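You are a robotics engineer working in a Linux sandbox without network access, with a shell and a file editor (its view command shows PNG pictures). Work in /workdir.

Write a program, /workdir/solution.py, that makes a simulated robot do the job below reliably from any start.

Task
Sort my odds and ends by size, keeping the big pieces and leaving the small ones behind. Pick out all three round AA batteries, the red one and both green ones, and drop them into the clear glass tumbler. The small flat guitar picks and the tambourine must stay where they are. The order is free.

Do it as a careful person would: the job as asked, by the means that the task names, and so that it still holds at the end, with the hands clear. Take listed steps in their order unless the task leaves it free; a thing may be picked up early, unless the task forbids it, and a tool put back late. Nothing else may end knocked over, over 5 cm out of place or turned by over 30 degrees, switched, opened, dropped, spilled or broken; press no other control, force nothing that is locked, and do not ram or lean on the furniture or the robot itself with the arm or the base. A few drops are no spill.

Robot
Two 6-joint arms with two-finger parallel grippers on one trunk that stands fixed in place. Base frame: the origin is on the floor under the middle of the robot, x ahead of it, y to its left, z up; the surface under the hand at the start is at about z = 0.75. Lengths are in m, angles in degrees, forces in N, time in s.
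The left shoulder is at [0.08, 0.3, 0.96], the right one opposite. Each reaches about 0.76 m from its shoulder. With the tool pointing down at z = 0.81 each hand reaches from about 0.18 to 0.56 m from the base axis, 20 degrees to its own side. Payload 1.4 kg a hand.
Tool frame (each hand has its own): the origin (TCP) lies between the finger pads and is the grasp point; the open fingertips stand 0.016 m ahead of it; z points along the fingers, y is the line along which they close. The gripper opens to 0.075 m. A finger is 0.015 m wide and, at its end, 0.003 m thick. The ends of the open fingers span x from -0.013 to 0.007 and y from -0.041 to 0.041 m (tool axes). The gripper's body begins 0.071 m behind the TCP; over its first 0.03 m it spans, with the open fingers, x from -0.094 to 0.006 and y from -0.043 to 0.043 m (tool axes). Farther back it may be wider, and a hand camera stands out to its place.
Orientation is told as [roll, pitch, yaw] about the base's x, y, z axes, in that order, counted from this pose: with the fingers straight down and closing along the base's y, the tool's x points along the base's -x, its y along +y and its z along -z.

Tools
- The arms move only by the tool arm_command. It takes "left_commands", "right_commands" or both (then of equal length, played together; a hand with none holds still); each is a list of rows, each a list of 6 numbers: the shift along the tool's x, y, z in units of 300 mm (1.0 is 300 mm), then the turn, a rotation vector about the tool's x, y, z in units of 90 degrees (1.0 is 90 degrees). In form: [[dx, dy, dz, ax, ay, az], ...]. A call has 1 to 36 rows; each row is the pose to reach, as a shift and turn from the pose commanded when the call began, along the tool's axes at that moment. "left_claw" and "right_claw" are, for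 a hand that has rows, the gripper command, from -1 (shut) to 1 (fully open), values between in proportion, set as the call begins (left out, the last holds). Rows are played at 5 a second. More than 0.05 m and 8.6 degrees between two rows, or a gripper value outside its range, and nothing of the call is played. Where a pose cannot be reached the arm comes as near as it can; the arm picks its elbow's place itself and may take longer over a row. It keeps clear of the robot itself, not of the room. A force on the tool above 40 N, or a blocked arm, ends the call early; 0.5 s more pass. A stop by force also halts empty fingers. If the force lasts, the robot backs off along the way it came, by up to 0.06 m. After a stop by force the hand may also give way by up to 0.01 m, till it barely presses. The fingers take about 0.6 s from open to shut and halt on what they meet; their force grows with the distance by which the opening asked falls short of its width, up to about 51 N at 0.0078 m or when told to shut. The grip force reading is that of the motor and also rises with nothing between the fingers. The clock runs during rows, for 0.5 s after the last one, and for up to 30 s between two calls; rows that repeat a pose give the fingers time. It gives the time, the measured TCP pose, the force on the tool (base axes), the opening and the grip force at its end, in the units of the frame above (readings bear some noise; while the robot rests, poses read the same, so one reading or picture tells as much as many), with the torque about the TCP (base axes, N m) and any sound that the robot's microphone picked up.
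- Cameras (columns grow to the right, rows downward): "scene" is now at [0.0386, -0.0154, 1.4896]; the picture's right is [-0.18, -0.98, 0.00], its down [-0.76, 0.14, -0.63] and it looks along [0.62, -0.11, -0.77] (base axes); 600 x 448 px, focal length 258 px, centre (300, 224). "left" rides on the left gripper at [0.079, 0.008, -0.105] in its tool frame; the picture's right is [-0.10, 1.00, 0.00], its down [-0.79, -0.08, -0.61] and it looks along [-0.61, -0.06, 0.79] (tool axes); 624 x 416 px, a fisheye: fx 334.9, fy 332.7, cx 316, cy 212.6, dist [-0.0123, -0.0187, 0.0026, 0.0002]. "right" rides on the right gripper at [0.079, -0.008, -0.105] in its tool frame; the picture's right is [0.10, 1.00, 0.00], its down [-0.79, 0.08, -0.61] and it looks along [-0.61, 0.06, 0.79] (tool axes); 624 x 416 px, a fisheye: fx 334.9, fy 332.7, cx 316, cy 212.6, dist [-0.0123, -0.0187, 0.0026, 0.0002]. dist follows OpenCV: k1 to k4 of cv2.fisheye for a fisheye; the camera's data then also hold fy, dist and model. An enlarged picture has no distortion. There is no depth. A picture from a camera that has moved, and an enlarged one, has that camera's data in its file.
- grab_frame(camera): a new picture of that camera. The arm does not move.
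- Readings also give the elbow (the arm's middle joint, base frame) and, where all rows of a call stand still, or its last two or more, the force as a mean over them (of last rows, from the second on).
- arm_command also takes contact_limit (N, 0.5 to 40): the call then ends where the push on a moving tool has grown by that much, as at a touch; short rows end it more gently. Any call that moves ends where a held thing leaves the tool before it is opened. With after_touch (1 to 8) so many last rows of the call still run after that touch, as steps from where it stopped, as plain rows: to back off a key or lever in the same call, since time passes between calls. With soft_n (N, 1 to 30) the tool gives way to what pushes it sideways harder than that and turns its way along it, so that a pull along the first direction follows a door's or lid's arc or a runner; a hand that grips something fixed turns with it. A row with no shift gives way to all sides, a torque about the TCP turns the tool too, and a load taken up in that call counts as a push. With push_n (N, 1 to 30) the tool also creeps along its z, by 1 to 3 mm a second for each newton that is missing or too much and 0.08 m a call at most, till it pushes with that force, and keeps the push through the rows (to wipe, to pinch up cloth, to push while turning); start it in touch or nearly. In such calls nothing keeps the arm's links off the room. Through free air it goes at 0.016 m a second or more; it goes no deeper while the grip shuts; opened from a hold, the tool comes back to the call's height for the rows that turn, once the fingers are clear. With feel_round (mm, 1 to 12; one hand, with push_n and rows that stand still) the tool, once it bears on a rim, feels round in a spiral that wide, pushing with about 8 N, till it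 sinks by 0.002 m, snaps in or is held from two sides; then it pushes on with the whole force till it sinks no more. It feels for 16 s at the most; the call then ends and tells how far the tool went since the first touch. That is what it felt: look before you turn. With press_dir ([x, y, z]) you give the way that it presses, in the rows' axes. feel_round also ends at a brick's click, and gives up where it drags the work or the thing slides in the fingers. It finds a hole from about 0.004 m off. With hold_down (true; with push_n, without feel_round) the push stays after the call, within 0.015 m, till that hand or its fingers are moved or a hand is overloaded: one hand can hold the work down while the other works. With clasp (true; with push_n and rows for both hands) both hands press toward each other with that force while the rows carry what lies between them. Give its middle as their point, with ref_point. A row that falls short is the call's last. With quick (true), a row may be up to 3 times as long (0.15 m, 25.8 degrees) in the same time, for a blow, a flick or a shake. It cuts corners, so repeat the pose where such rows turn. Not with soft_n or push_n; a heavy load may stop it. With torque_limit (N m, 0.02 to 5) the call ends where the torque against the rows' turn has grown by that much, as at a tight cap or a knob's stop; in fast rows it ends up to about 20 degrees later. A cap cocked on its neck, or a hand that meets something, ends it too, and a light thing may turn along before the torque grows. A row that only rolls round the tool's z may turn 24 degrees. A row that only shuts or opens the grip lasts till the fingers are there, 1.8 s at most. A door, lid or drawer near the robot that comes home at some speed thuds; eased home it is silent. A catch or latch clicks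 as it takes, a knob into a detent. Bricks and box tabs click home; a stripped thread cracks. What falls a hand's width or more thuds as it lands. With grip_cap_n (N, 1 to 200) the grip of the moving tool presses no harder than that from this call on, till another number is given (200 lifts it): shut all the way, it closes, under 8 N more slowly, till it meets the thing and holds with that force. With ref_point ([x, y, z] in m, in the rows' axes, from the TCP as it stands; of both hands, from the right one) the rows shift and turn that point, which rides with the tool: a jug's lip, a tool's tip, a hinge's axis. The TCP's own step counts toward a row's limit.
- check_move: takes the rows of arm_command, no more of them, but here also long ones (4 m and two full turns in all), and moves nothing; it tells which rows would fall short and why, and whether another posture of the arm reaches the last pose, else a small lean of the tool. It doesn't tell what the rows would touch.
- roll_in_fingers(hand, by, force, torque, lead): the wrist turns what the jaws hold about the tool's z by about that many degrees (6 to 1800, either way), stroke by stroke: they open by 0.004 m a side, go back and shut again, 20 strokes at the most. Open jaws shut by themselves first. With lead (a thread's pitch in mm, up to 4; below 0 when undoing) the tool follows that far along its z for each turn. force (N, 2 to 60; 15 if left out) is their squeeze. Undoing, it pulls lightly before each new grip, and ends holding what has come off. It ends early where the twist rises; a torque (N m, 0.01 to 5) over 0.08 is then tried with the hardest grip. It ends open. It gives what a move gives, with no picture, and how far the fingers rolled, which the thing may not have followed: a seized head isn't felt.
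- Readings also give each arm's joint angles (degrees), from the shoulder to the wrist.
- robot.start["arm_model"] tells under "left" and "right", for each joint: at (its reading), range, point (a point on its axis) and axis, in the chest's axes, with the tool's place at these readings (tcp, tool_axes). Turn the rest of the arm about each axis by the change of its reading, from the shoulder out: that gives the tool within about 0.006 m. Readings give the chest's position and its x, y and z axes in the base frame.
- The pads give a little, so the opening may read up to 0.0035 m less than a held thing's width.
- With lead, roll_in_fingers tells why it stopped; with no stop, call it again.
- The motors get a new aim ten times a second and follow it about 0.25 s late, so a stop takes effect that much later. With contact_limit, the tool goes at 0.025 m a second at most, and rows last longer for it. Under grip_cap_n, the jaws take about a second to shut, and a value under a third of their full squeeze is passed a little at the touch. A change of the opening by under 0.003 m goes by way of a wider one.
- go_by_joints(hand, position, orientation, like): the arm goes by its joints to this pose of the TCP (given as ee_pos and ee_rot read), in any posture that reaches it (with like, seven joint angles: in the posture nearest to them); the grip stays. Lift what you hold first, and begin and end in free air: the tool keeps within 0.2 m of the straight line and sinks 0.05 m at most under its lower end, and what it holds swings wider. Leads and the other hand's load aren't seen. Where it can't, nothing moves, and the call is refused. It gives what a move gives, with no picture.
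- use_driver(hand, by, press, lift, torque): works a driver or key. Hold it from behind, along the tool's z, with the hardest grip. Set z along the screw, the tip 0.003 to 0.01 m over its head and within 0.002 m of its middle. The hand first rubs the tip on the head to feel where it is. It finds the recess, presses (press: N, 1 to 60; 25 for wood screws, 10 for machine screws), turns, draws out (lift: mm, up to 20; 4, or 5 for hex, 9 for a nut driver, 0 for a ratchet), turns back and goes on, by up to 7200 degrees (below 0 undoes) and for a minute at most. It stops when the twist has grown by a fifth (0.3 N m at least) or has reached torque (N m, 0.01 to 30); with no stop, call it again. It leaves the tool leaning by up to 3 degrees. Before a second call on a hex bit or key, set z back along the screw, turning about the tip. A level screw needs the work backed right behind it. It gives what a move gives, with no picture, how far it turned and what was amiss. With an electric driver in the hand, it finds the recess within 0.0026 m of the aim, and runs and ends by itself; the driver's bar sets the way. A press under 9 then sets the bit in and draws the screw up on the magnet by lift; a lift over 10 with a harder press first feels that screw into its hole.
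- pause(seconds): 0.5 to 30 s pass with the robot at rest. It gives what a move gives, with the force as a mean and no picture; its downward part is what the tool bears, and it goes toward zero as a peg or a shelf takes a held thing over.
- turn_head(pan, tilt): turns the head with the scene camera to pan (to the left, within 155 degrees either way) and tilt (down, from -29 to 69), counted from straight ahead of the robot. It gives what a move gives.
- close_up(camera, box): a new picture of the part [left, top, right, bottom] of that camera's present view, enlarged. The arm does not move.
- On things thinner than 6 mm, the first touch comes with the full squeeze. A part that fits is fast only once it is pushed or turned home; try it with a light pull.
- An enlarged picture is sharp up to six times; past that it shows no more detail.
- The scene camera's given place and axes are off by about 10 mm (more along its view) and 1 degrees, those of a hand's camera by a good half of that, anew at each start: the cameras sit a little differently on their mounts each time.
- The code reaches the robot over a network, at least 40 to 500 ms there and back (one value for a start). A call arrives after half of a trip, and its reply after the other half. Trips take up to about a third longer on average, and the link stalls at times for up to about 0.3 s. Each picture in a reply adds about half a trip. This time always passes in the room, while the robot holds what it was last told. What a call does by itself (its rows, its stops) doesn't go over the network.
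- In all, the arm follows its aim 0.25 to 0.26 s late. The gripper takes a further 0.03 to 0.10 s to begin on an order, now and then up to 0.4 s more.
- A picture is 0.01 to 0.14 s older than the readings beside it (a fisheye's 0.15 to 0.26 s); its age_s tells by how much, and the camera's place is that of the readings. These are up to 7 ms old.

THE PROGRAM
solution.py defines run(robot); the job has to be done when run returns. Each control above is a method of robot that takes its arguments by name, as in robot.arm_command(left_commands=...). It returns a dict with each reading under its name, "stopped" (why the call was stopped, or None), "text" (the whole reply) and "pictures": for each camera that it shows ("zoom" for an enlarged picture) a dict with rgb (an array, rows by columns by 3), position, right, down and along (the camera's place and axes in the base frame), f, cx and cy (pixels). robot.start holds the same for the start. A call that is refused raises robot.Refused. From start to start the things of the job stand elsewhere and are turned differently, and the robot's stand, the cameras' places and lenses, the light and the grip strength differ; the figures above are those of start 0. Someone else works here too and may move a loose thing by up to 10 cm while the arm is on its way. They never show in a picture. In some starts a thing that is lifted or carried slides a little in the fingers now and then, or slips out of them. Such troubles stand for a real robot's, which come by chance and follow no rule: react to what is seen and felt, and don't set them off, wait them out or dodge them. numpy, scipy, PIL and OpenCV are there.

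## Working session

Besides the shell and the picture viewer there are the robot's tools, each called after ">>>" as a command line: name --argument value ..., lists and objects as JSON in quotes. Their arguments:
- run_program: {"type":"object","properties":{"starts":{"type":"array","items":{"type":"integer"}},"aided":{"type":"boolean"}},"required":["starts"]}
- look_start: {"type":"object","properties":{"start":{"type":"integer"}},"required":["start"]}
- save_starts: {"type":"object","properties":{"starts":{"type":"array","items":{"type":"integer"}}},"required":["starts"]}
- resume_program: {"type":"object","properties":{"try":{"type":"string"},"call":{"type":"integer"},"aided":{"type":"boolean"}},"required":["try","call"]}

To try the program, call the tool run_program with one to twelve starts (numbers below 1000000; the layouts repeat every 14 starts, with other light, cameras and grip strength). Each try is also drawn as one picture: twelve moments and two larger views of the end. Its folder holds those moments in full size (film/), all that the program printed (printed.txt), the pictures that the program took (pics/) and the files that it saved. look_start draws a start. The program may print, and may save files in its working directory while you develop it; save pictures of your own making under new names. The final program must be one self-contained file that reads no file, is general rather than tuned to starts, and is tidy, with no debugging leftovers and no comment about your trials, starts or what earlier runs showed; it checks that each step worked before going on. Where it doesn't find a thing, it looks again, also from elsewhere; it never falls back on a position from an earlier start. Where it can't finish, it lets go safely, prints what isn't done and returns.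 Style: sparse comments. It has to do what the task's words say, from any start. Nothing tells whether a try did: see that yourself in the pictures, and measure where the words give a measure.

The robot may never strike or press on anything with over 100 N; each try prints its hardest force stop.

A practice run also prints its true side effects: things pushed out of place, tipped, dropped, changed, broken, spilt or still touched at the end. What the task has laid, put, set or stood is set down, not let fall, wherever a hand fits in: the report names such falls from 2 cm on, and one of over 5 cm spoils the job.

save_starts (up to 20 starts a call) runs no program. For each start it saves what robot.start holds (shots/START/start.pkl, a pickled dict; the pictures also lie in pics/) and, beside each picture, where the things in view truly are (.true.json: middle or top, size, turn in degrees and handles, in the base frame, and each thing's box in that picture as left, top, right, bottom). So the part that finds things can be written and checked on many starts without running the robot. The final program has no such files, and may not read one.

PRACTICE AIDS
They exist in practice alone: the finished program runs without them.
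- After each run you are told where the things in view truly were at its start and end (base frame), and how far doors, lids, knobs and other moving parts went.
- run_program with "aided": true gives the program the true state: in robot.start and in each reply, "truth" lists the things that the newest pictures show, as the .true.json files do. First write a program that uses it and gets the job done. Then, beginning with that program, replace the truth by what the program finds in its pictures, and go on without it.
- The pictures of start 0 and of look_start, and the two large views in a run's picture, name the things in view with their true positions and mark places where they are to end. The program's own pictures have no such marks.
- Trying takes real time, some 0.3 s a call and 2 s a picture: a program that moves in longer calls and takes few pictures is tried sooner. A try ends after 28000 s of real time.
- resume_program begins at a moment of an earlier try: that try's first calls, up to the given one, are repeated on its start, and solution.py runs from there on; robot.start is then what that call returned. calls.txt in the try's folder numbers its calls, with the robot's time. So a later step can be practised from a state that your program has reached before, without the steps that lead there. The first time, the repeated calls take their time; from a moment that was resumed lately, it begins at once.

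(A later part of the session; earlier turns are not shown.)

```bash
cd /workdir; python3 -c "
import json,pickle
import numpy as np, cv2
for i in range(20):
    s=pickle.load(open(f'shots/{i}/start.pkl','rb'))
    T={}
    for c in ['scene','left','right']:
        t=json.load(open(f'shots/{i}/pics/000_{c}.true.json'))
        for o in t['things']: T[o['name']]=o
    print(i,s['left_ee_pos'],s['right_ee_pos'],s['right_ee_rot'], 'tamb',T['tambourine']['centre'],'tumb',T['tumbler']['centre'], s['pictures']['right']['f'],s['pictures']['right']['rgb'].shape,s['pictures']['scene']['rgb'].shape)
for c in ['scene','right','left']:
    ims=[cv2.resize(pickle.load(open(f'shots/{i}/start.pkl','rb'))['pictures'][c]['rgb'],(600,420)) for i in range(4,16)]
    m=np.vstack([np.hstack(ims[k*3:k*3+3]) for k in range(4)])
    cv2.imwrite(f'pics/m_{c}.png',m[:,:,::-1])
"
```

```text
0 [0.3104, 0.2995, 1.0328] [0.3083, -0.2444, 1.0321] [0.2, 0.3, -0.1] tamb [0.425, -0.151, 0.774] tumb [0.378, 0.143, 0.796] 334.9 (416, 624, 3) (448, 600, 3)
1 [0.3064, 0.3, 1.0336] [0.2467, -0.1237, 1.0359] [0.5, -1.0, -0.1] tamb [0.425, -0.101, 0.774] tumb [0.398, 0.195, 0.796] 334.9 (416, 624, 3) (448, 600, 3)
2 [0.3058, 0.3001, 1.0318] [0.2874, -0.1726, 1.0322] [-0.1, -0.4, 0.1] tamb [0.425, -0.101, 0.774] tumb [0.413, 0.095, 0.796] 334.9 (416, 624, 3) (448, 600, 3)
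3 [0.3024, 0.3004, 1.0334] [0.2838, -0.1774, 1.0327] [-0.1, -0.4, 0.0] tamb [0.425, -0.101, 0.774] tumb [0.407, 0.094, 0.796] 334.9 (416, 624, 3) (448, 600, 3)
4 [0.3057, 0.3022, 1.0324] [0.2462, -0.1158, 1.0333] [0.5, 0.0, 0.2] tamb [0.425, -0.1, 0.774] tumb [0.383, 0.181, 0.796] 334.9 (416, 624, 3) (448, 600, 3)
5 [0.3062, 0.2998, 1.0311] [0.283, -0.1788, 1.0331] [0.9, -0.9, -0.1] tamb [0.425, -0.151, 0.774] tumb [0.437, 0.104, 0.796] 334.9 (416, 624, 3) (448, 600, 3)
6 [0.2449, 0.1189, 1.033] [0.3974, -0.3027, 0.8845] [-0.3, -0.1, 0.1] tamb [0.425, -0.05, 0.774] tumb [0.414, 0.184, 0.796] 334.9 (416, 624, 3) (448, 600, 3)
7 [0.2834, 0.1744, 1.0327] [0.3989, -0.3025, 0.8848] [-0.4, -0.5, 0.0] tamb [0.375, -0.05, 0.774] tumb [0.34, 0.253, 0.796] 334.9 (416, 624, 3) (448, 600, 3)
8 [0.2403, 0.1326, 1.0324] [0.3944, -0.3009, 0.8843] [-0.3, 0.6, 0.4] tamb [0.425, -0.05, 0.774] tumb [0.324, 0.199, 0.796] 334.9 (416, 624, 3) (448, 600, 3)
9 [0.3059, 0.3004, 1.0325] [0.3156, -0.236, 1.0317] [0.4, -0.3, 0.0] tamb [0.375, -0.15, 0.774] tumb [0.368, 0.144, 0.796] 334.9 (416, 624, 3) (448, 600, 3)
10 [0.3979, 0.3008, 0.8852] [0.3976, -0.3006, 0.8843] [0.4, -0.1, 0.1] tamb [0.425, -0.05, 0.774] tumb [0.454, 0.112, 0.796] 334.9 (416, 624, 3) (448, 600, 3)
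11 [0.398, 0.3001, 0.8859] [0.3967, -0.3023, 0.8844] [-0.3, 0.0, 0.1] tamb [0.425, -0.1, 0.774] tumb [0.395, 0.24, 0.796] 334.9 (416, 624, 3) (448, 600, 3)
12 [0.247, 0.1134, 1.0332] [0.2442, -0.1201, 1.0332] [0.4, 0.1, 0.1] tamb [0.475, -0.1, 0.774] tumb [0.452, 0.152, 0.796] 334.9 (416, 624, 3) (448, 600, 3)
13 [0.3068, 0.3003, 1.0326] [0.2483, -0.1161, 1.0331] [-0.1, -0.4, 0.1] tamb [0.375, -0.1, 0.774] tumb [0.393, 0.167, 0.796] 334.9 (416, 624, 3) (448, 600, 3)
14 [0.3096, 0.3025, 1.0323] [0.2871, -0.166, 1.0314] [0.0, 0.6, 0.1] tamb [0.425, -0.151, 0.774] tumb [0.378, 0.143, 0.796] 334.9 (416, 624, 3) (448, 600, 3)
15 [0.3985, 0.2978, 0.8859] [0.3986, -0.3024, 0.8846] [-0.4, -0.4, 0.0] tamb [0.425, -0.1, 0.774] tumb [0.398, 0.195, 0.796] 334.9 (416, 624, 3) (448, 600, 3)
16 [0.3059, 0.2998, 1.0323] [0.279, -0.1821, 1.0328] [0.3, 0.1, 0.0] tamb [0.425, -0.101, 0.774] tumb [0.413, 0.095, 0.796] 334.9 (416, 624, 3) (448, 600, 3)
17 [0.3998, 0.2994, 0.8965] [0.2952, -0.1631, 1.0346] [0.4, -1.4, -0.1] tamb [0.425, -0.101, 0.774] tumb [0.407, 0.094, 0.796] 334.9 (416, 624, 3) (448, 600, 3)
18 [0.3056, 0.3007, 1.0323] [0.2458, -0.1194, 1.0331] [0.1, -0.2, 0.2] tamb [0.425, -0.1, 0.774] tumb [0.383, 0.181, 0.796] 334.9 (416, 624, 3) (448, 600, 3)
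19 [0.3063, 0.2983, 1.0301] [0.3207, -0.2347, 1.0313] [0.7, -1.5, -0.1] tamb [0.425, -0.151, 0.774] tumb [0.437, 0.104, 0.796] 334.9 (416, 624, 3) (448, 600, 3)
```

View /workdir/pics/m_scene.png

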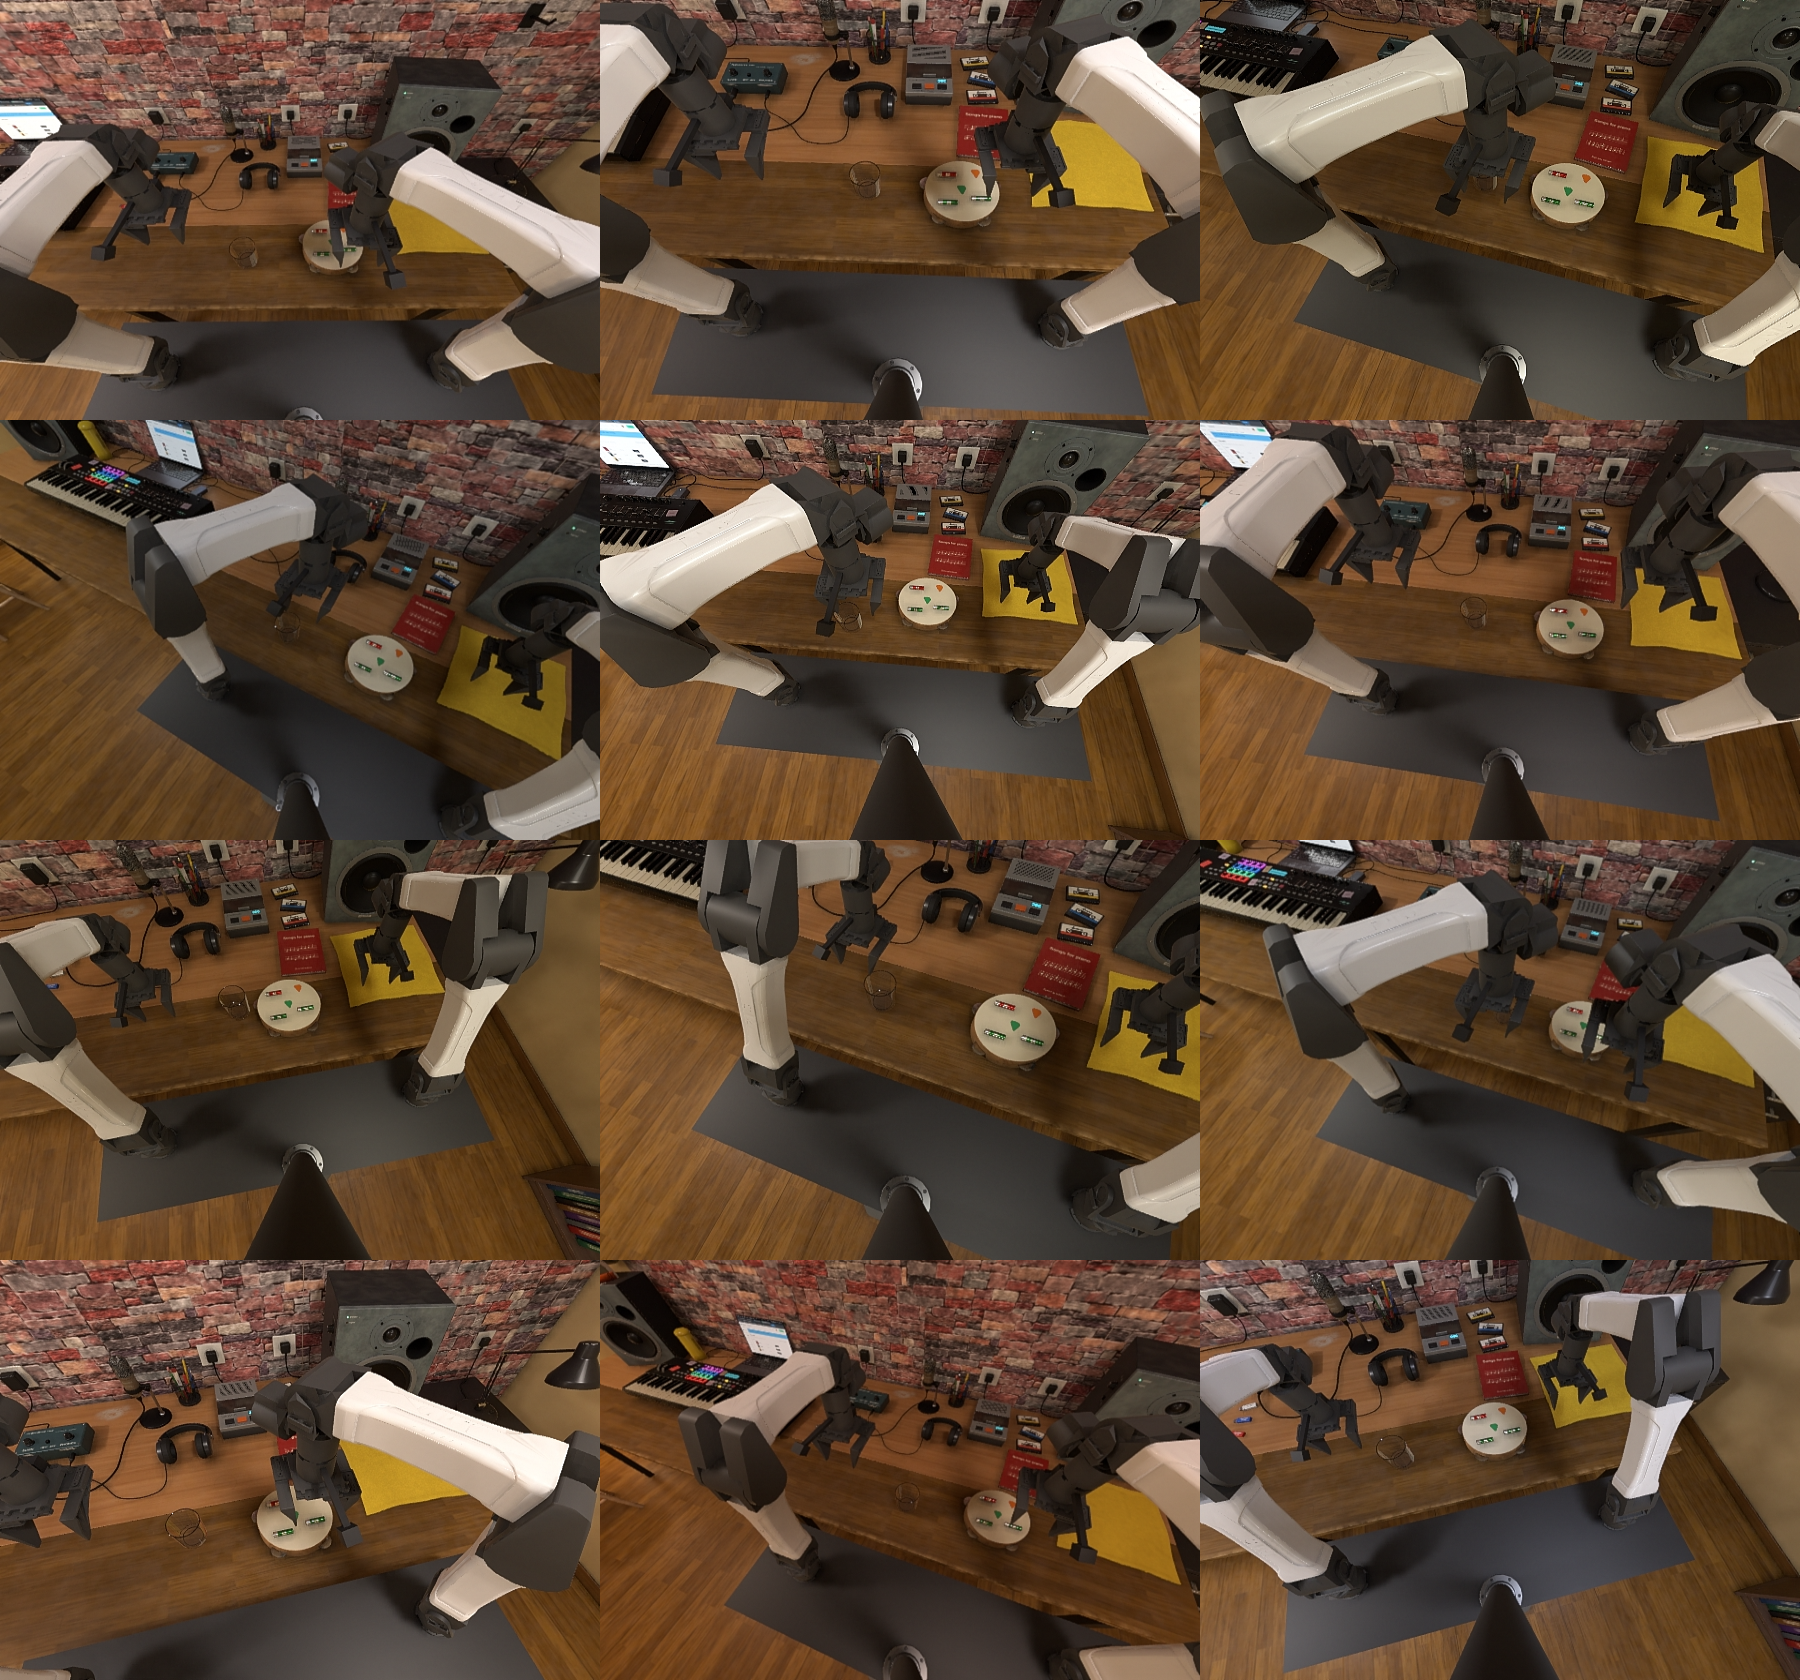

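View /workdir/pics/m_right.png

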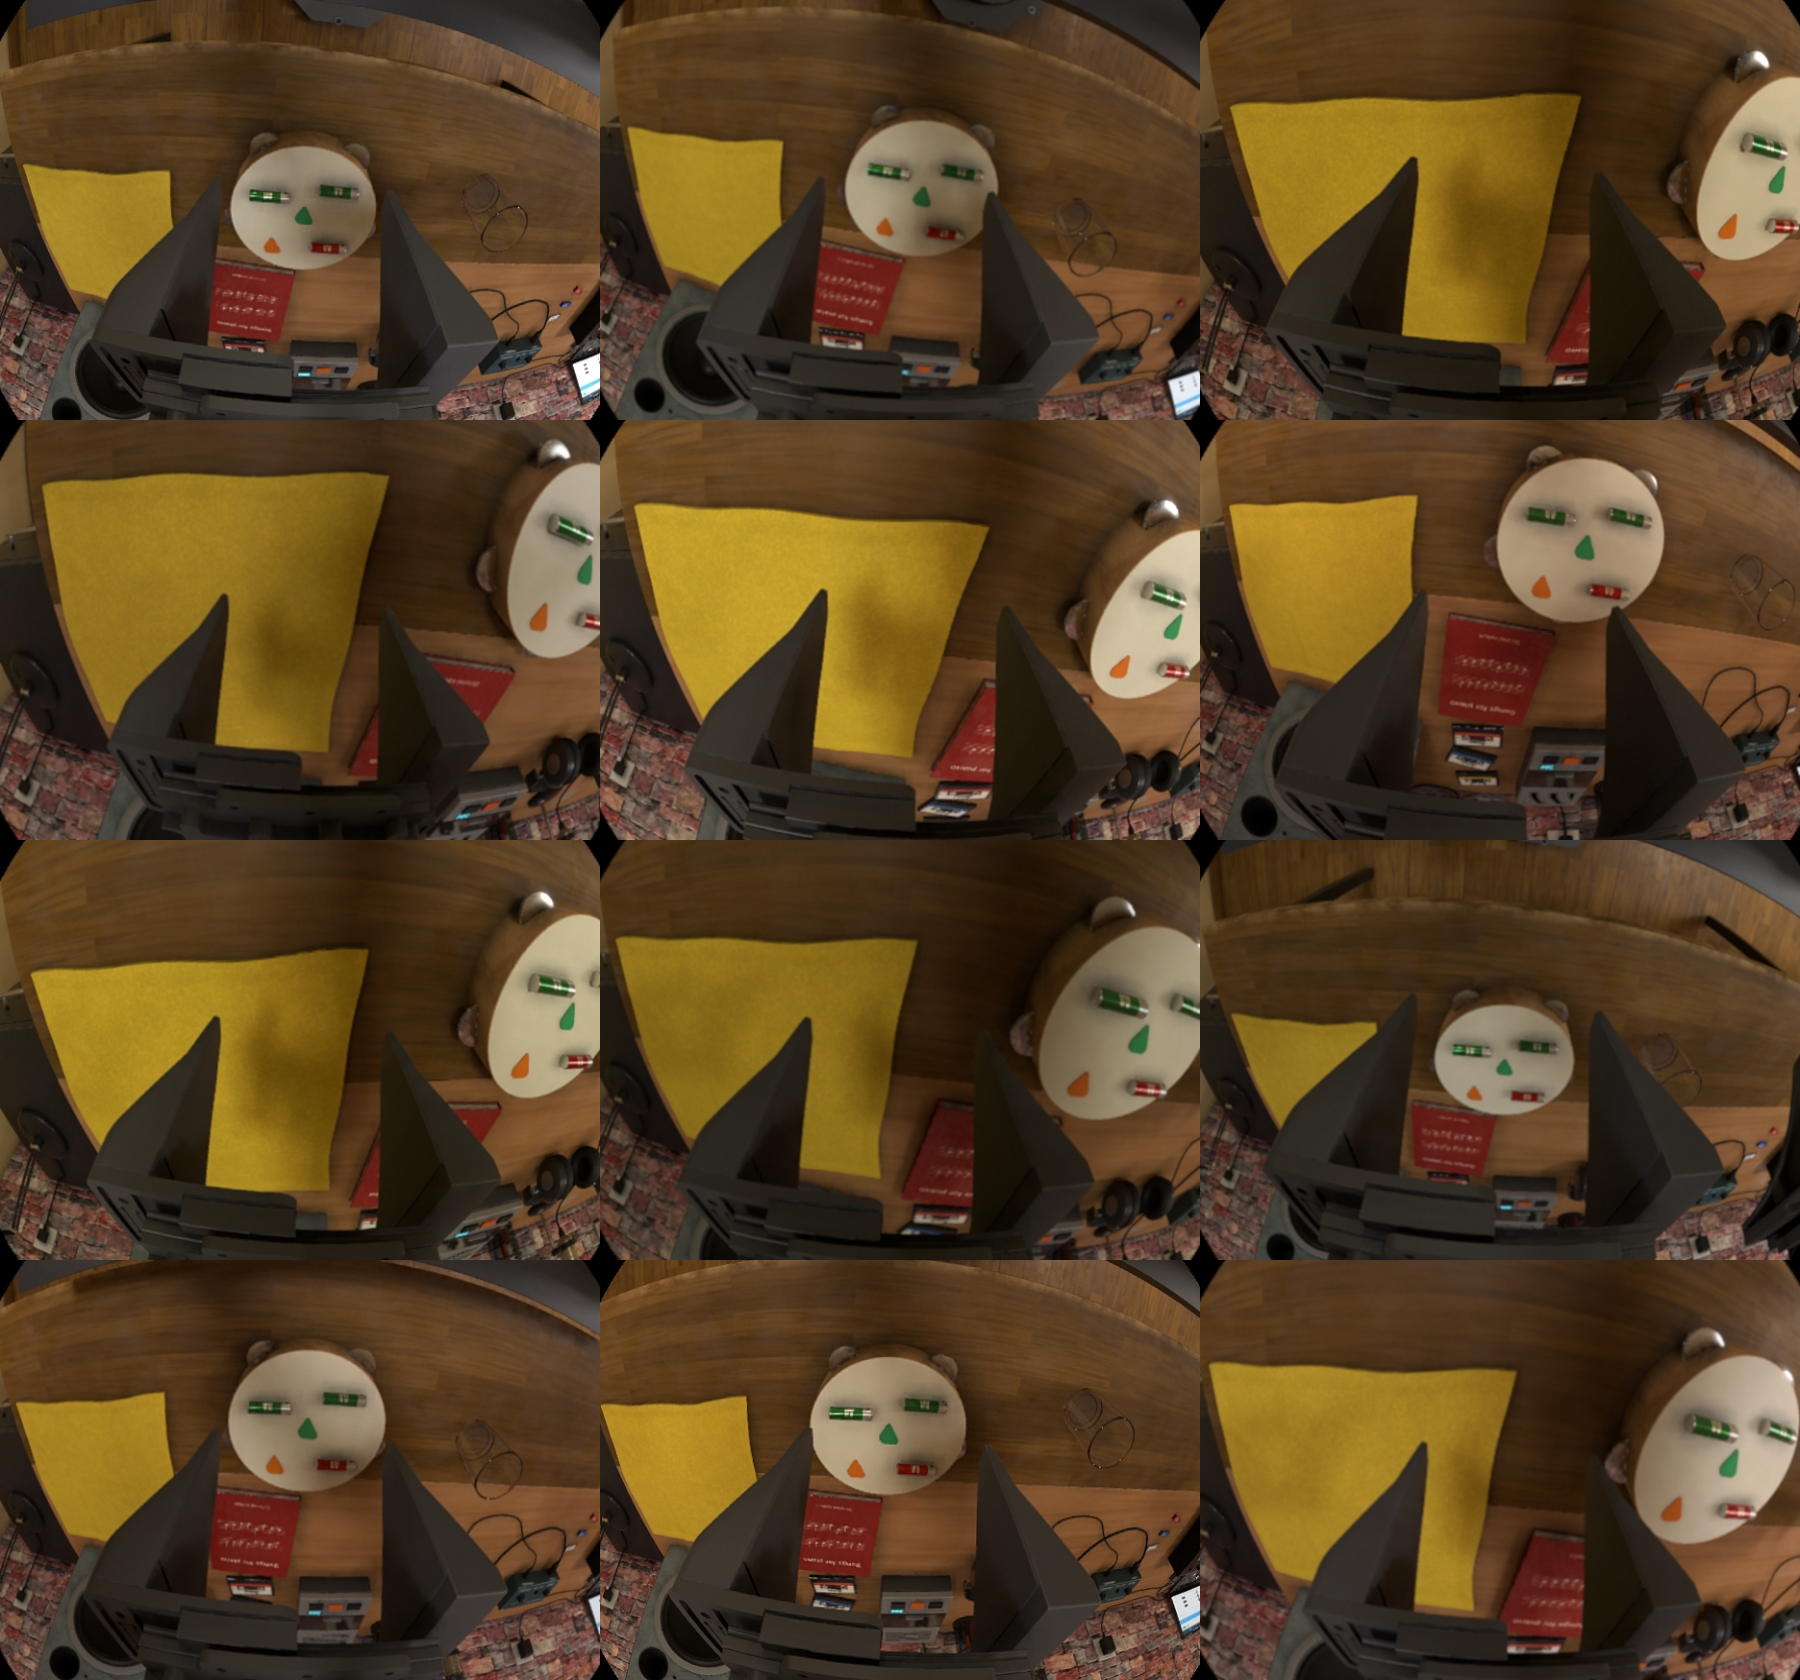

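```bash
cd /workdir; mkdir -p dev; cat > dev/base.py <<'EOF'
import pickle, time
import numpy as np, cv2
from scipy.spatial.transform import Rotation as Rot
DOWN = np.diag([-1.0, 1.0, -1.0])
def tool_rot(yaw, tilt=0.0, roll=0.0):
    return Rot.from_euler('xyz', [roll, -tilt, yaw], degrees=True).as_matrix() @ DOWN
def rpy_to_R(rpy):
    return Rot.from_euler('xyz', rpy, degrees=True).as_matrix() @ DOWN
def R_to_rpy(R):
    return Rot.from_matrix(R @ DOWN).as_euler('xyz', degrees=True)
class X:
    def __init__(s, robot):
        s.robot = robot; s.last = robot.start; s.log = [('start', {}, robot.start)]
        s.cmd = {h: s.pose(h) for h in ('left', 'right')}
    def pose(s, h):
        return np.array(s.last[h + '_ee_pos']), rpy_to_R(s.last[h + '_ee_rot'])
    def call(s, name, **k):
        t=time.time()
        r = getattr(s.robot, name)(**k)
        if 'left_ee_pos' in r: s.last = r
        s.log.append((name, k, r))
        s.dt=time.time()-t
        return r
    def show(s, h, tag=''):
        r = s.last
        p,R=s.pose(h)
        print(len(s.log)-1, tag, h, 't', r['time'], 'pos', r[h+'_ee_pos'], 'err', np.round((p-s.cmd[h][0])*1000,1), 'rot', r[h+'_ee_rot'], 'F', r[h+'_force'], 'w', r[h+'_gripper_width'], r[h+'_grip_force'], r['stopped'], list(r.get('pictures', {})), round(s.dt,1))
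    def move(s, h, p, R=None, claw=None, step=0.03, ang=7.0, hold=0, tag='', **k):
        p0, R0 = s.cmd[h]
        R = R0 if R is None else R
        d = R0.T @ (np.array(p) - p0); w = Rot.from_matrix(R0.T @ R).as_rotvec(degrees=True)
        n = int(max(1, np.ceil(np.linalg.norm(d) / step), np.ceil(np.linalg.norm(w) / ang)))
        rows = [list(np.r_[d / 0.3, w / 90] * (i + 1) / n) for i in range(n)]
        rows += [rows[-1]] * hold
        k[h + '_commands'] = [[float(v) for v in r] for r in rows]
        if claw is not None: k[h + '_claw'] = claw
        r = s.call('arm_command', **k)
        s.cmd[h] = (np.array(p, float), R)
        s.show(h, tag)
        return r
    def go(s, h, p, R):
        r = s.call('go_by_joints', hand=h, position=[float(v) for v in p], orientation=[float(v) for v in R_to_rpy(R)])
        s.cmd[h] = (np.array(p, float), R); s.show(h, 'go')
        return r
    def save(s):
        pickle.dump(s.log, open('log.pkl', 'wb'))
EOF
cat > dev/e1.py <<'EOF'
def run(robot):
    x = X(robot)
    try:
        print(robot.start.get('truth'))
        r = x.move('right', [0.30,-0.36,1.0], tool_rot(0)); print(r['text']); print(r.keys())
        r = x.move('left', [0.28,0.42,1.0], tool_rot(0))
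        r = x.call('turn_head', pan=0, tilt=62); print(r['text'], r.keys())
        r = x.call('grab_frame', camera='scene'); print(r['text'], r.keys(), x.dt)
        r = x.call('close_up', camera='scene', box=[200,150,400,300]); print(r['text'], r.keys(), x.dt)
        print({k:(v if k!='rgb' else v.shape) for k,v in r['pictures']['zoom'].items()})
        r = x.call('close_up', camera='scene', box=[200,190,300,265])
        r = x.call('close_up', camera='scene', box=[300,180,400,255])
        r = x.call('check_move', right_commands=[[0,1.5,0.5,0,0,0],[-0.5,2.5,0.5,0,0,0]]); print(r)
        x.move('right', [0.375,-0.11,0.90], tool_rot(90), hold=2)
        x.call('grab_frame', camera='right')
        x.move('right', [0.375,-0.11,0.90], claw=0, hold=3)
        x.call('grab_frame', camera='right')
        x.move('right', [0.375,-0.11,0.90], claw=-1, hold=3)
        x.call('grab_frame', camera='right')
        r=x.call('close_up', camera='right', box=[230,110,400,230])
        print({k:(v if k!='rgb' else v.shape) for k,v in r['pictures']['zoom'].items()})
        x.call('close_up', camera='scene', box=[270,150,420,280])
        x.move('right', [0.378,0.143,0.92], tool_rot(55,25), claw=-0.6, hold=2)
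        x.call('grab_frame', camera='right')
        x.call('close_up', camera='right', box=[160,10,470,250])
        x.call('close_up', camera='scene', box=[200,150,350,280])
        x.move('left', [0.30,0.36,0.92], tool_rot(-70,30), hold=2)
        x.call('grab_frame', camera='left')
        x.move('right', [0.36,0.0,0.92], tool_rot(10,0), hold=2)
        x.move('left', [0.30,0.25,0.88], tool_rot(-80,55), hold=2)
        x.call('grab_frame', camera='left')
        x.call('close_up', camera='left', box=[220,100,420,280])
    finally:
        x.save()
EOF
cat dev/base.py dev/e1.py > solution.py
```

```text
(no output)
```

>>> run_program --starts '[0]' --aided true

```text
start 0: the program ran to its end; ended at 23 s after 26 calls; force stops 0; side effects: none; picture: runs/002_start0/film.png
truly, at the start (base frame, m): aa battery middle [0.465, -0.11, 0.805], turned -90.0 degrees; tumbler middle [0.378, 0.143, 0.796], turned 18.0 degrees; aa battery middle [0.375, -0.11, 0.805], turned -90.0 degrees; aa battery middle [0.39, -0.195, 0.805], turned -90.0 degrees; guitar pick middle [0.474, -0.189, 0.799], turned -90.0 degrees; guitar pick middle [0.419, -0.149, 0.799], turned -90.0 degrees; tambourine middle [0.425, -0.151, 0.774], turned -90.0 degrees; headphone lead middle [0.665, 0.316, 0.76]
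truly, at the end (base frame, m): aa battery middle [0.465, -0.11, 0.805], turned -90.0 degrees; tumbler middle [0.378, 0.143, 0.796], turned 18.0 degrees; aa battery middle [0.375, -0.11, 0.805], turned -90.0 degrees; aa battery middle [0.39, -0.195, 0.805], turned -90.0 degrees; guitar pick middle [0.474, -0.189, 0.799], turned -90.0 degrees; guitar pick middle [0.419, -0.149, 0.799], turned -90.0 degrees; tambourine middle [0.425, -0.151, 0.774], turned -90.0 degrees; headphone lead middle [0.665, 0.316, 0.76]; song book middle [0.665, -0.235, 0.757], turned -95.0 degrees; headphones middle [0.78, 0.12, 0.783], turned -90.0 degrees
, 'centre': [0.465, -0.11, 0.805], 'size': [0.05, 0.014, 0.015], 'yaw': -90.0, 'tilt': 0, 'foot_top_z': [0.798, 0.813]}, {'name': 'tumbler', 'centre': [0.378, 0.143, 0.796], 'size': [0.08, 0.078, 0.092], 'yaw': 18.0, 'tilt': 0, 'foot_top_z': [0.75, 0.842]}, {'name': 'aa battery', 'centre': [0.375, -0.11, 0.805], 'size': [0.05, 0.014, 0.015], 'yaw': -90.0, 'tilt': 0, 'foot_top_z': [0.798, 0.813]}, {'name': 'aa battery', 'centre': [0.39, -0.195, 0.805], 'size': [0.05, 0.014, 0.015], 'yaw': -90.0, 'tilt': 0, 'foot_top_z': [0.798, 0.813]}, {'name': 'guitar pick', 'centre': [0.474, -0.189, 0.799], 'size': [0.024, 0.029, 0.001], 'yaw': -90.0, 'tilt': 0, 'foot_top_z': [0.798, 0.799]}, {'name': 'guitar pick', 'centre': [0.419, -0.149, 0.799], 'size': [0.024, 0.029, 0.001], 'yaw': -90.0, 'tilt': 0, 'foot_top_z': [0.798, 0.799]}, {'name': 'tambourine', 'centre': [0.425, -0.151, 0.774], 'size': [0.206, 0.205, 0.048], 'yaw': -90.0, 'tilt': 0, 'foot_top_z': [0.75, 0.798]}, {'name': 'microfibre cloth', 'centre': [0.56, -0.516, 0.753], 'corners': [[0.716, -0.678, 0.753], [0.718, -0.355, 0.755], [0.395, -0.347, 0.753], [0.393, -0.67, 0.754]], 'top_z': 0.756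, 'own_corners': [[0.395, -0.347, 0.753], [0.393, -0.67, 0.754], [0.716, -0.678, 0.753], [0.718, -0.355, 0.755]], 'lies_open': 1.0}], 'pictures': {}}
9  right t 8.5 pos [0.3726, -0.1108, 0.9009] err [-2.4 -0.8  0.9] rot [0.2, -0.2, 89.5] F [-6.9, -5.4, -1.5] w 0.0752 0.1 None [] 2.4
11  right t 10.2 pos [0.373, -0.1104, 0.9011] err [-2.  -0.4  1.1] rot [0.1, -0.3, 89.5] F [-2.6, -2.1, -0.1] w 0.038 0.1 None [] 1.1
13  right t 12.0 pos [0.3734, -0.1102, 0.9013] err [-1.6 -0.2  1.3] rot [0.1, -0.3, 89.7] F [-1.7, -0.6, -1.1] w 0.0002 39.2 None [] 1.1
{'position': array([ 0.3807, -0.191 ,  1.0063]), 'right': array([-0.996 , -0.0902,  0.0015]), 'down': array([-0.07  ,  0.784 ,  0.6169]), 'along': array([-0.0568,  0.6143, -0.7871]), 'f': 1161.0, 'cx': 315.7, 'cy': 470.6, 'age_s': 0.23, 'rgb': (624, 624, 3)}
17  right t 15.1 pos [0.38, 0.1423, 0.9279] err [ 2.  -0.7  7.9] rot [0.3, -25.4, 55.1] F [-1.9, -3.3, -0.8] w 0.0149 0.0 None [] 2.7
21  left t 18.6 pos [0.3017, 0.3604, 0.9216] err [1.7 0.4 1.6] rot [0.2, -29.7, -70.1] F [0.1, -1.1, 0.6] w 0.075 0.1 None [] 2.7
23  right t 21.3 pos [0.3598, -0.0002, 0.9149] err [-0.2 -0.2 -5.1] rot [-0.6, 0.2, 10.7] F [1.4, 2.0, 0.7] w 0.0149 0.1 None [] 2.3
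24  left t 23.1 pos [0.3039, 0.2534, 0.8833] err [3.9 3.4 3.3] rot [0.4, -54.4, -80.0] F [-1.6, 0.9, 1.6] w 0.075 0.1 None [] 2.1
```

```bash
cd /workdir; ls -R runs/002_start0 | head -80; cut -c1-400 runs/002_start0/printed.txt | head -120; cat runs/002_start0/calls.txt | cut -c1-200
```

```text
runs/002_start0:
calls.txt
film
film.png
log.pkl
pics
printed.txt
solution.py

runs/002_start0/film:
00_0s.png
01_0s.png
02_4s.png
03_4s.png
04_10s.png
05_10s.png
06_15s.png
07_15s.png
08_21s.png
09_21s.png
10_23s.png
11_23s.png

runs/002_start0/pics:
000_left.json
000_left.png
000_right.json
000_right.png
000_scene.json
000_scene.png
004_scene.json
004_scene.png
005_zoom.json
005_zoom.png
006_zoom.json
006_zoom.png
007_zoom.json
007_zoom.png
010_right.json
010_right.png
013_right.json
013_right.png
015_right.json
015_right.png
016_zoom.json
016_zoom.png
017_zoom.json
017_zoom.png
019_right.json
019_right.png
021_zoom.json
021_zoom.png
022_zoom.json
022_zoom.png
024_left.json
024_left.png
028_left.json
028_left.png
029_zoom.json
029_zoom.png
[{'name': 'aa battery', 'centre': [0.465, -0.11, 0.805], 'size': [0.05, 0.014, 0.015], 'yaw': -90.0, 'tilt': 0, 'foot_top_z': [0.798, 0.813]}, {'name': 'tumbler', 'centre': [0.378, 0.143, 0.796], 'size': [0.08, 0.078, 0.092], 'yaw': 18.0, 'tilt': 0, 'foot_top_z': [0.75, 0.842]}, {'name': 'aa battery', 'centre': [0.375, -0.11, 0.805], 'size': [0.05, 0.014, 0.015], 'yaw': -90.0, 'tilt': 0, 'foot_top
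1  right t 1.6 pos [0.3004, -0.3586, 1.0029] err [0.4 1.4 2.9] rot [-0.1, 0.2, -0.2] F [2.5, -0.8, 2.2] w 0.0752 0.0 None [] 1.6
time: 1.6
left_ee_pos: [0.3104, 0.2993, 1.0328]
left_ee_rot: [0.3, -1.3, -0.6]
left_force: [-0.3, 0.1, -0.7]
left_wrist_torque: [0.05, -0.03, -0.01]
left_gripper_width: 0.075
left_grip_force: 0.1
left_joint angles: [0.4, 4.8, 0.0, 87.3, 86.6, 90.3, -0.3]
left_elbow: [0.1024, 0.3014, 1.2245]
right_ee_pos: [0.3004, -0.3586, 1.0029]
right_ee_rot: [-0.1, 0.2, -0.2]
right_force: [2.5, -0.8, 2.2]
right_wrist_torque: [-0.02, 0.07, -0.08]
right_gripper_width: 0.0752
right_grip_force: 0.0
right_joint angles: [-11.6, 4.3, 0.0, 95.1, 80.9, 90.1, -11.4]
right_elbow: [0.0979, -0.3071, 1.2216]
right joints allow a turn about the tool's z of: [140.0, -110.0]
chest position: [-0.0001, -0.0, 0.9599]
chest axes: [[1.0, 0.0, 0.0], [0.0, 1.0, 0.0], [0.0, 0.0, 1.0]]
head pan, tilt: [-10.3, 50.6]
dict_keys(['stopped', 'text', 'time', 'left_ee_pos', 'left_ee_rot', 'left_force', 'left_wrist_torque', 'left_gripper_width', 'left_grip_force', 'left_joint angles', 'left_elbow', 'right_ee_pos', 'right_ee_rot', 'right_force', 'right_wrist_torque', 'right_gripper_width', 'right_grip_force', 'right_joint angles', 'right_elbow', "right joints allow a turn about the tool's z of", 'chest position', 'ch
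2  left t 3.2 pos [0.2825, 0.4192, 1.0007] err [ 2.5 -0.8  0.7] rot [0.4, -0.5, 0.0] F [-2.2, -0.6, 0.3] w 0.075 0.1 None [] 1.5
time: 4.4
left_ee_pos: [0.2821, 0.4197, 1.0002]
left_ee_rot: [0.4, -0.3, 0.1]
left_force: [0.1, 0.5, 1.5]
left_wrist_torque: [0.01, 0.07, 0.04]
left_gripper_width: 0.075
left_grip_force: 0.0
left_joint angles: [-24.1, 4.0, 0.0, 95.8, 79.8, 90.2, -24.0]
left_elbow: [0.0928, 0.3133, 1.2238]
right_ee_pos: [0.3006, -0.3587, 1.0028]
right_ee_rot: [-0.1, 0.2, -0.2]
right_force: [1.8, -0.2, 2.0]
right_wrist_torque: [-0.05, 0.04, -0.05]
right_gripper_width: 0.0752
right_grip_force: 0.0
right_joint angles: [-11.6, 4.3, 0.0, 95.1, 80.8, 90.1, -11.4]
right_elbow: [0.0979, -0.3071, 1.2216]
chest position: [-0.0001, -0.0, 0.9599]
chest axes: [[1.0, 0.0, 0.0], [0.0, 1.0, 0.0], [0.0, 0.0, 1.0]]
head pan, tilt: [0.0, 62.0] dict_keys(['stopped', 'text', 'time', 'left_ee_pos', 'left_ee_rot', 'left_force', 'left_wrist_torque', 'left_gripper_width', 'left_grip_force', 'left_joint angles', 'left_elbow', 'right_ee_pos', 'right_ee_rot', 'right_force', 'right_wrist_torque', 'right_gripper_width', 'right_grip_force', 'right_joint angles', 'right_elbow', 'chest position', 'chest axes', 'head pan, t
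taken dict_keys(['stopped', 'text', 'taken', 'truth', 'pictures']) 0.9590733051300049
2.99 times; it has an f, cx and cy of its own dict_keys(['stopped', 'text', '2.99 times; it has an f, cx and cy of its own', 'truth', 'pictures']) 0.7665269374847412
{'position': array([ 0.0254, -0.    ,  1.4739]), 'right': array([ 1.e-04, -1.e+00,  0.e+00]), 'down': array([-8.833e-01, -1.000e-04, -4.688e-01]), 'along': array([ 0.4688,  0.    , -0.8833]), 'f': 771.5, 'cx': 300.0, 'cy': 221.0, 'age_s': 0.116, 'rgb': (448, 600, 3)}
{'stopped': None, 'text': 'right hand would fall short: row 2 (row 2: joint 4 at its end (1 is at the shoulder); short by 0.299 m and 0.0 degrees; no clear posture reaches the last pose from here)', 'right hand would fall short': 'row 2 (row 2: joint 4 at its end (1 is at the shoulder); short by 0.299 m and 0.0 degrees; no clear posture reaches the last pose from here)', 'truth': [{'name': 'aa bat
9  right t 8.5 pos [0.3726, -0.1108, 0.9009] err [-2.4 -0.8  0.9] rot [0.2, -0.2, 89.5] F [-6.9, -5.4, -1.5] w 0.0752 0.1 None [] 2.4
11  right t 10.2 pos [0.373, -0.1104, 0.9011] err [-2.  -0.4  1.1] rot [0.1, -0.3, 89.5] F [-2.6, -2.1, -0.1] w 0.038 0.1 None [] 1.1
13  right t 12.0 pos [0.3734, -0.1102, 0.9013] err [-1.6 -0.2  1.3] rot [0.1, -0.3, 89.7] F [-1.7, -0.6, -1.1] w 0.0002 39.2 None [] 1.1
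{'position': array([ 0.3807, -0.191 ,  1.0063]), 'right': array([-0.996 , -0.0902,  0.0015]), 'down': array([-0.07  ,  0.784 ,  0.6169]), 'along': array([-0.0568,  0.6143, -0.7871]), 'f': 1161.0, 'cx': 315.7, 'cy': 470.6, 'age_s': 0.23, 'rgb': (624, 624, 3)}
17  right t 15.1 pos [0.38, 0.1423, 0.9279] err [ 2.  -0.7  7.9] rot [0.3, -25.4, 55.1] F [-1.9, -3.3, -0.8] w 0.0149 0.0 None [] 2.7
21  left t 18.6 pos [0.3017, 0.3604, 0.9216] err [1.7 0.4 1.6] rot [0.2, -29.7, -70.1] F [0.1, -1.1, 0.6] w 0.075 0.1 None [] 2.7
23  right t 21.3 pos [0.3598, -0.0002, 0.9149] err [-0.2 -0.2 -5.1] rot [-0.6, 0.2, 10.7] F [1.4, 2.0, 0.7] w 0.0149 0.1 None [] 2.3
24  left t 23.1 pos [0.3039, 0.2534, 0.8833] err [3.9 3.4 3.3] rot [0.4, -54.4, -80.0] F [-1.6, 0.9, 1.6] w 0.075 0.1 None [] 2.1
1 1.6 s arm_command
2 3.2 s arm_command
3 4.4 s turn_head
4 4.4 s grab_frame
5 4.5 s close_up
6 4.7 s close_up
7 4.8 s close_up
8 4.9 s check_move
9 8.5 s arm_command
10 8.5 s grab_frame
11 10.2 s arm_command
12 10.2 s grab_frame
13 12.0 s arm_command
14 12.1 s grab_frame
15 12.2 s close_up
16 12.3 s close_up
17 15.1 s arm_command
18 15.2 s grab_frame
19 15.3 s close_up
20 15.4 s close_up
21 18.6 s arm_command
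22 18.7 s grab_frame
23 21.3 s arm_command
24 23.1 s arm_command
25 23.1 s grab_frame
26 23.3 s close_up
```

View /workdir/runs/002_start0/film.png

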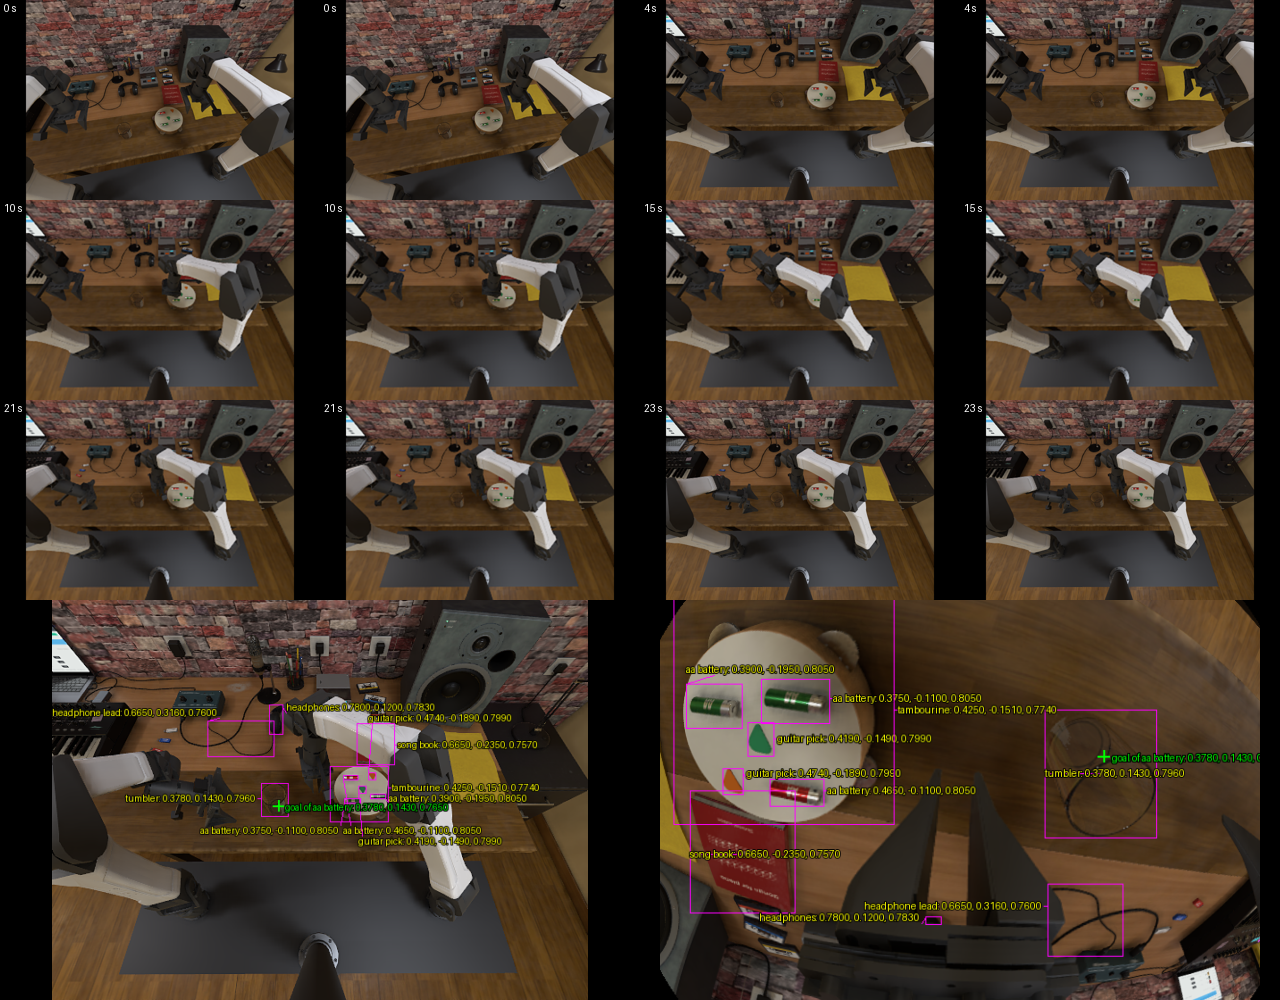

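```bash
cd /workdir; cat > dev/mont.py <<'EOF'
import sys, cv2, numpy as np
def mont(ims, cols, w, out, labels=None):
    h=max(int(round(i.shape[0]*w/i.shape[1])) for i in ims)
    T=[]
    for k,i in enumerate(ims):
        r=cv2.resize(i,(w,int(round(i.shape[0]*w/i.shape[1]))),interpolation=cv2.INTER_AREA if w<i.shape[1] else cv2.INTER_CUBIC)
        if r.ndim==2: r=np.dstack([r]*3)
        t=np.zeros((h,w,3),np.uint8); t[:r.shape[0]]=r
        if labels: cv2.putText(t,str(labels[k]),(4,14),cv2.FONT_HERSHEY_SIMPLEX,0.45,(255,255,0),1,cv2.LINE_AA)
        T.append(t)
    while len(T)%cols: T.append(np.zeros_like(T[0]))
    cv2.imwrite(out,np.vstack([np.hstack(T[k:k+cols]) for k in range(0,len(T),cols)]))
if __name__=='__main__':
    out,cols,w=sys.argv[1],int(sys.argv[2]),int(sys.argv[3])
    mont([cv2.imread(f) for f in sys.argv[4:]],cols,w,out,['/'.join(f.split('/')[-3::2]) for f in sys.argv[4:]])
EOF
P=runs/002_start0/pics; python3 dev/mont.py pics/a1.png 3 600 $P/005_zoom.png $P/006_zoom.png $P/007_zoom.png $P/010_right.png $P/013_right.png $P/015_right.png;  python3 dev/mont.py pics/a2.png 3 600 $P/016_zoom.png $P/019_right.png $P/021_zoom.png $P/022_zoom.png $P/028_left.png $P/029_zoom.png
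```

```text
(no output)
```

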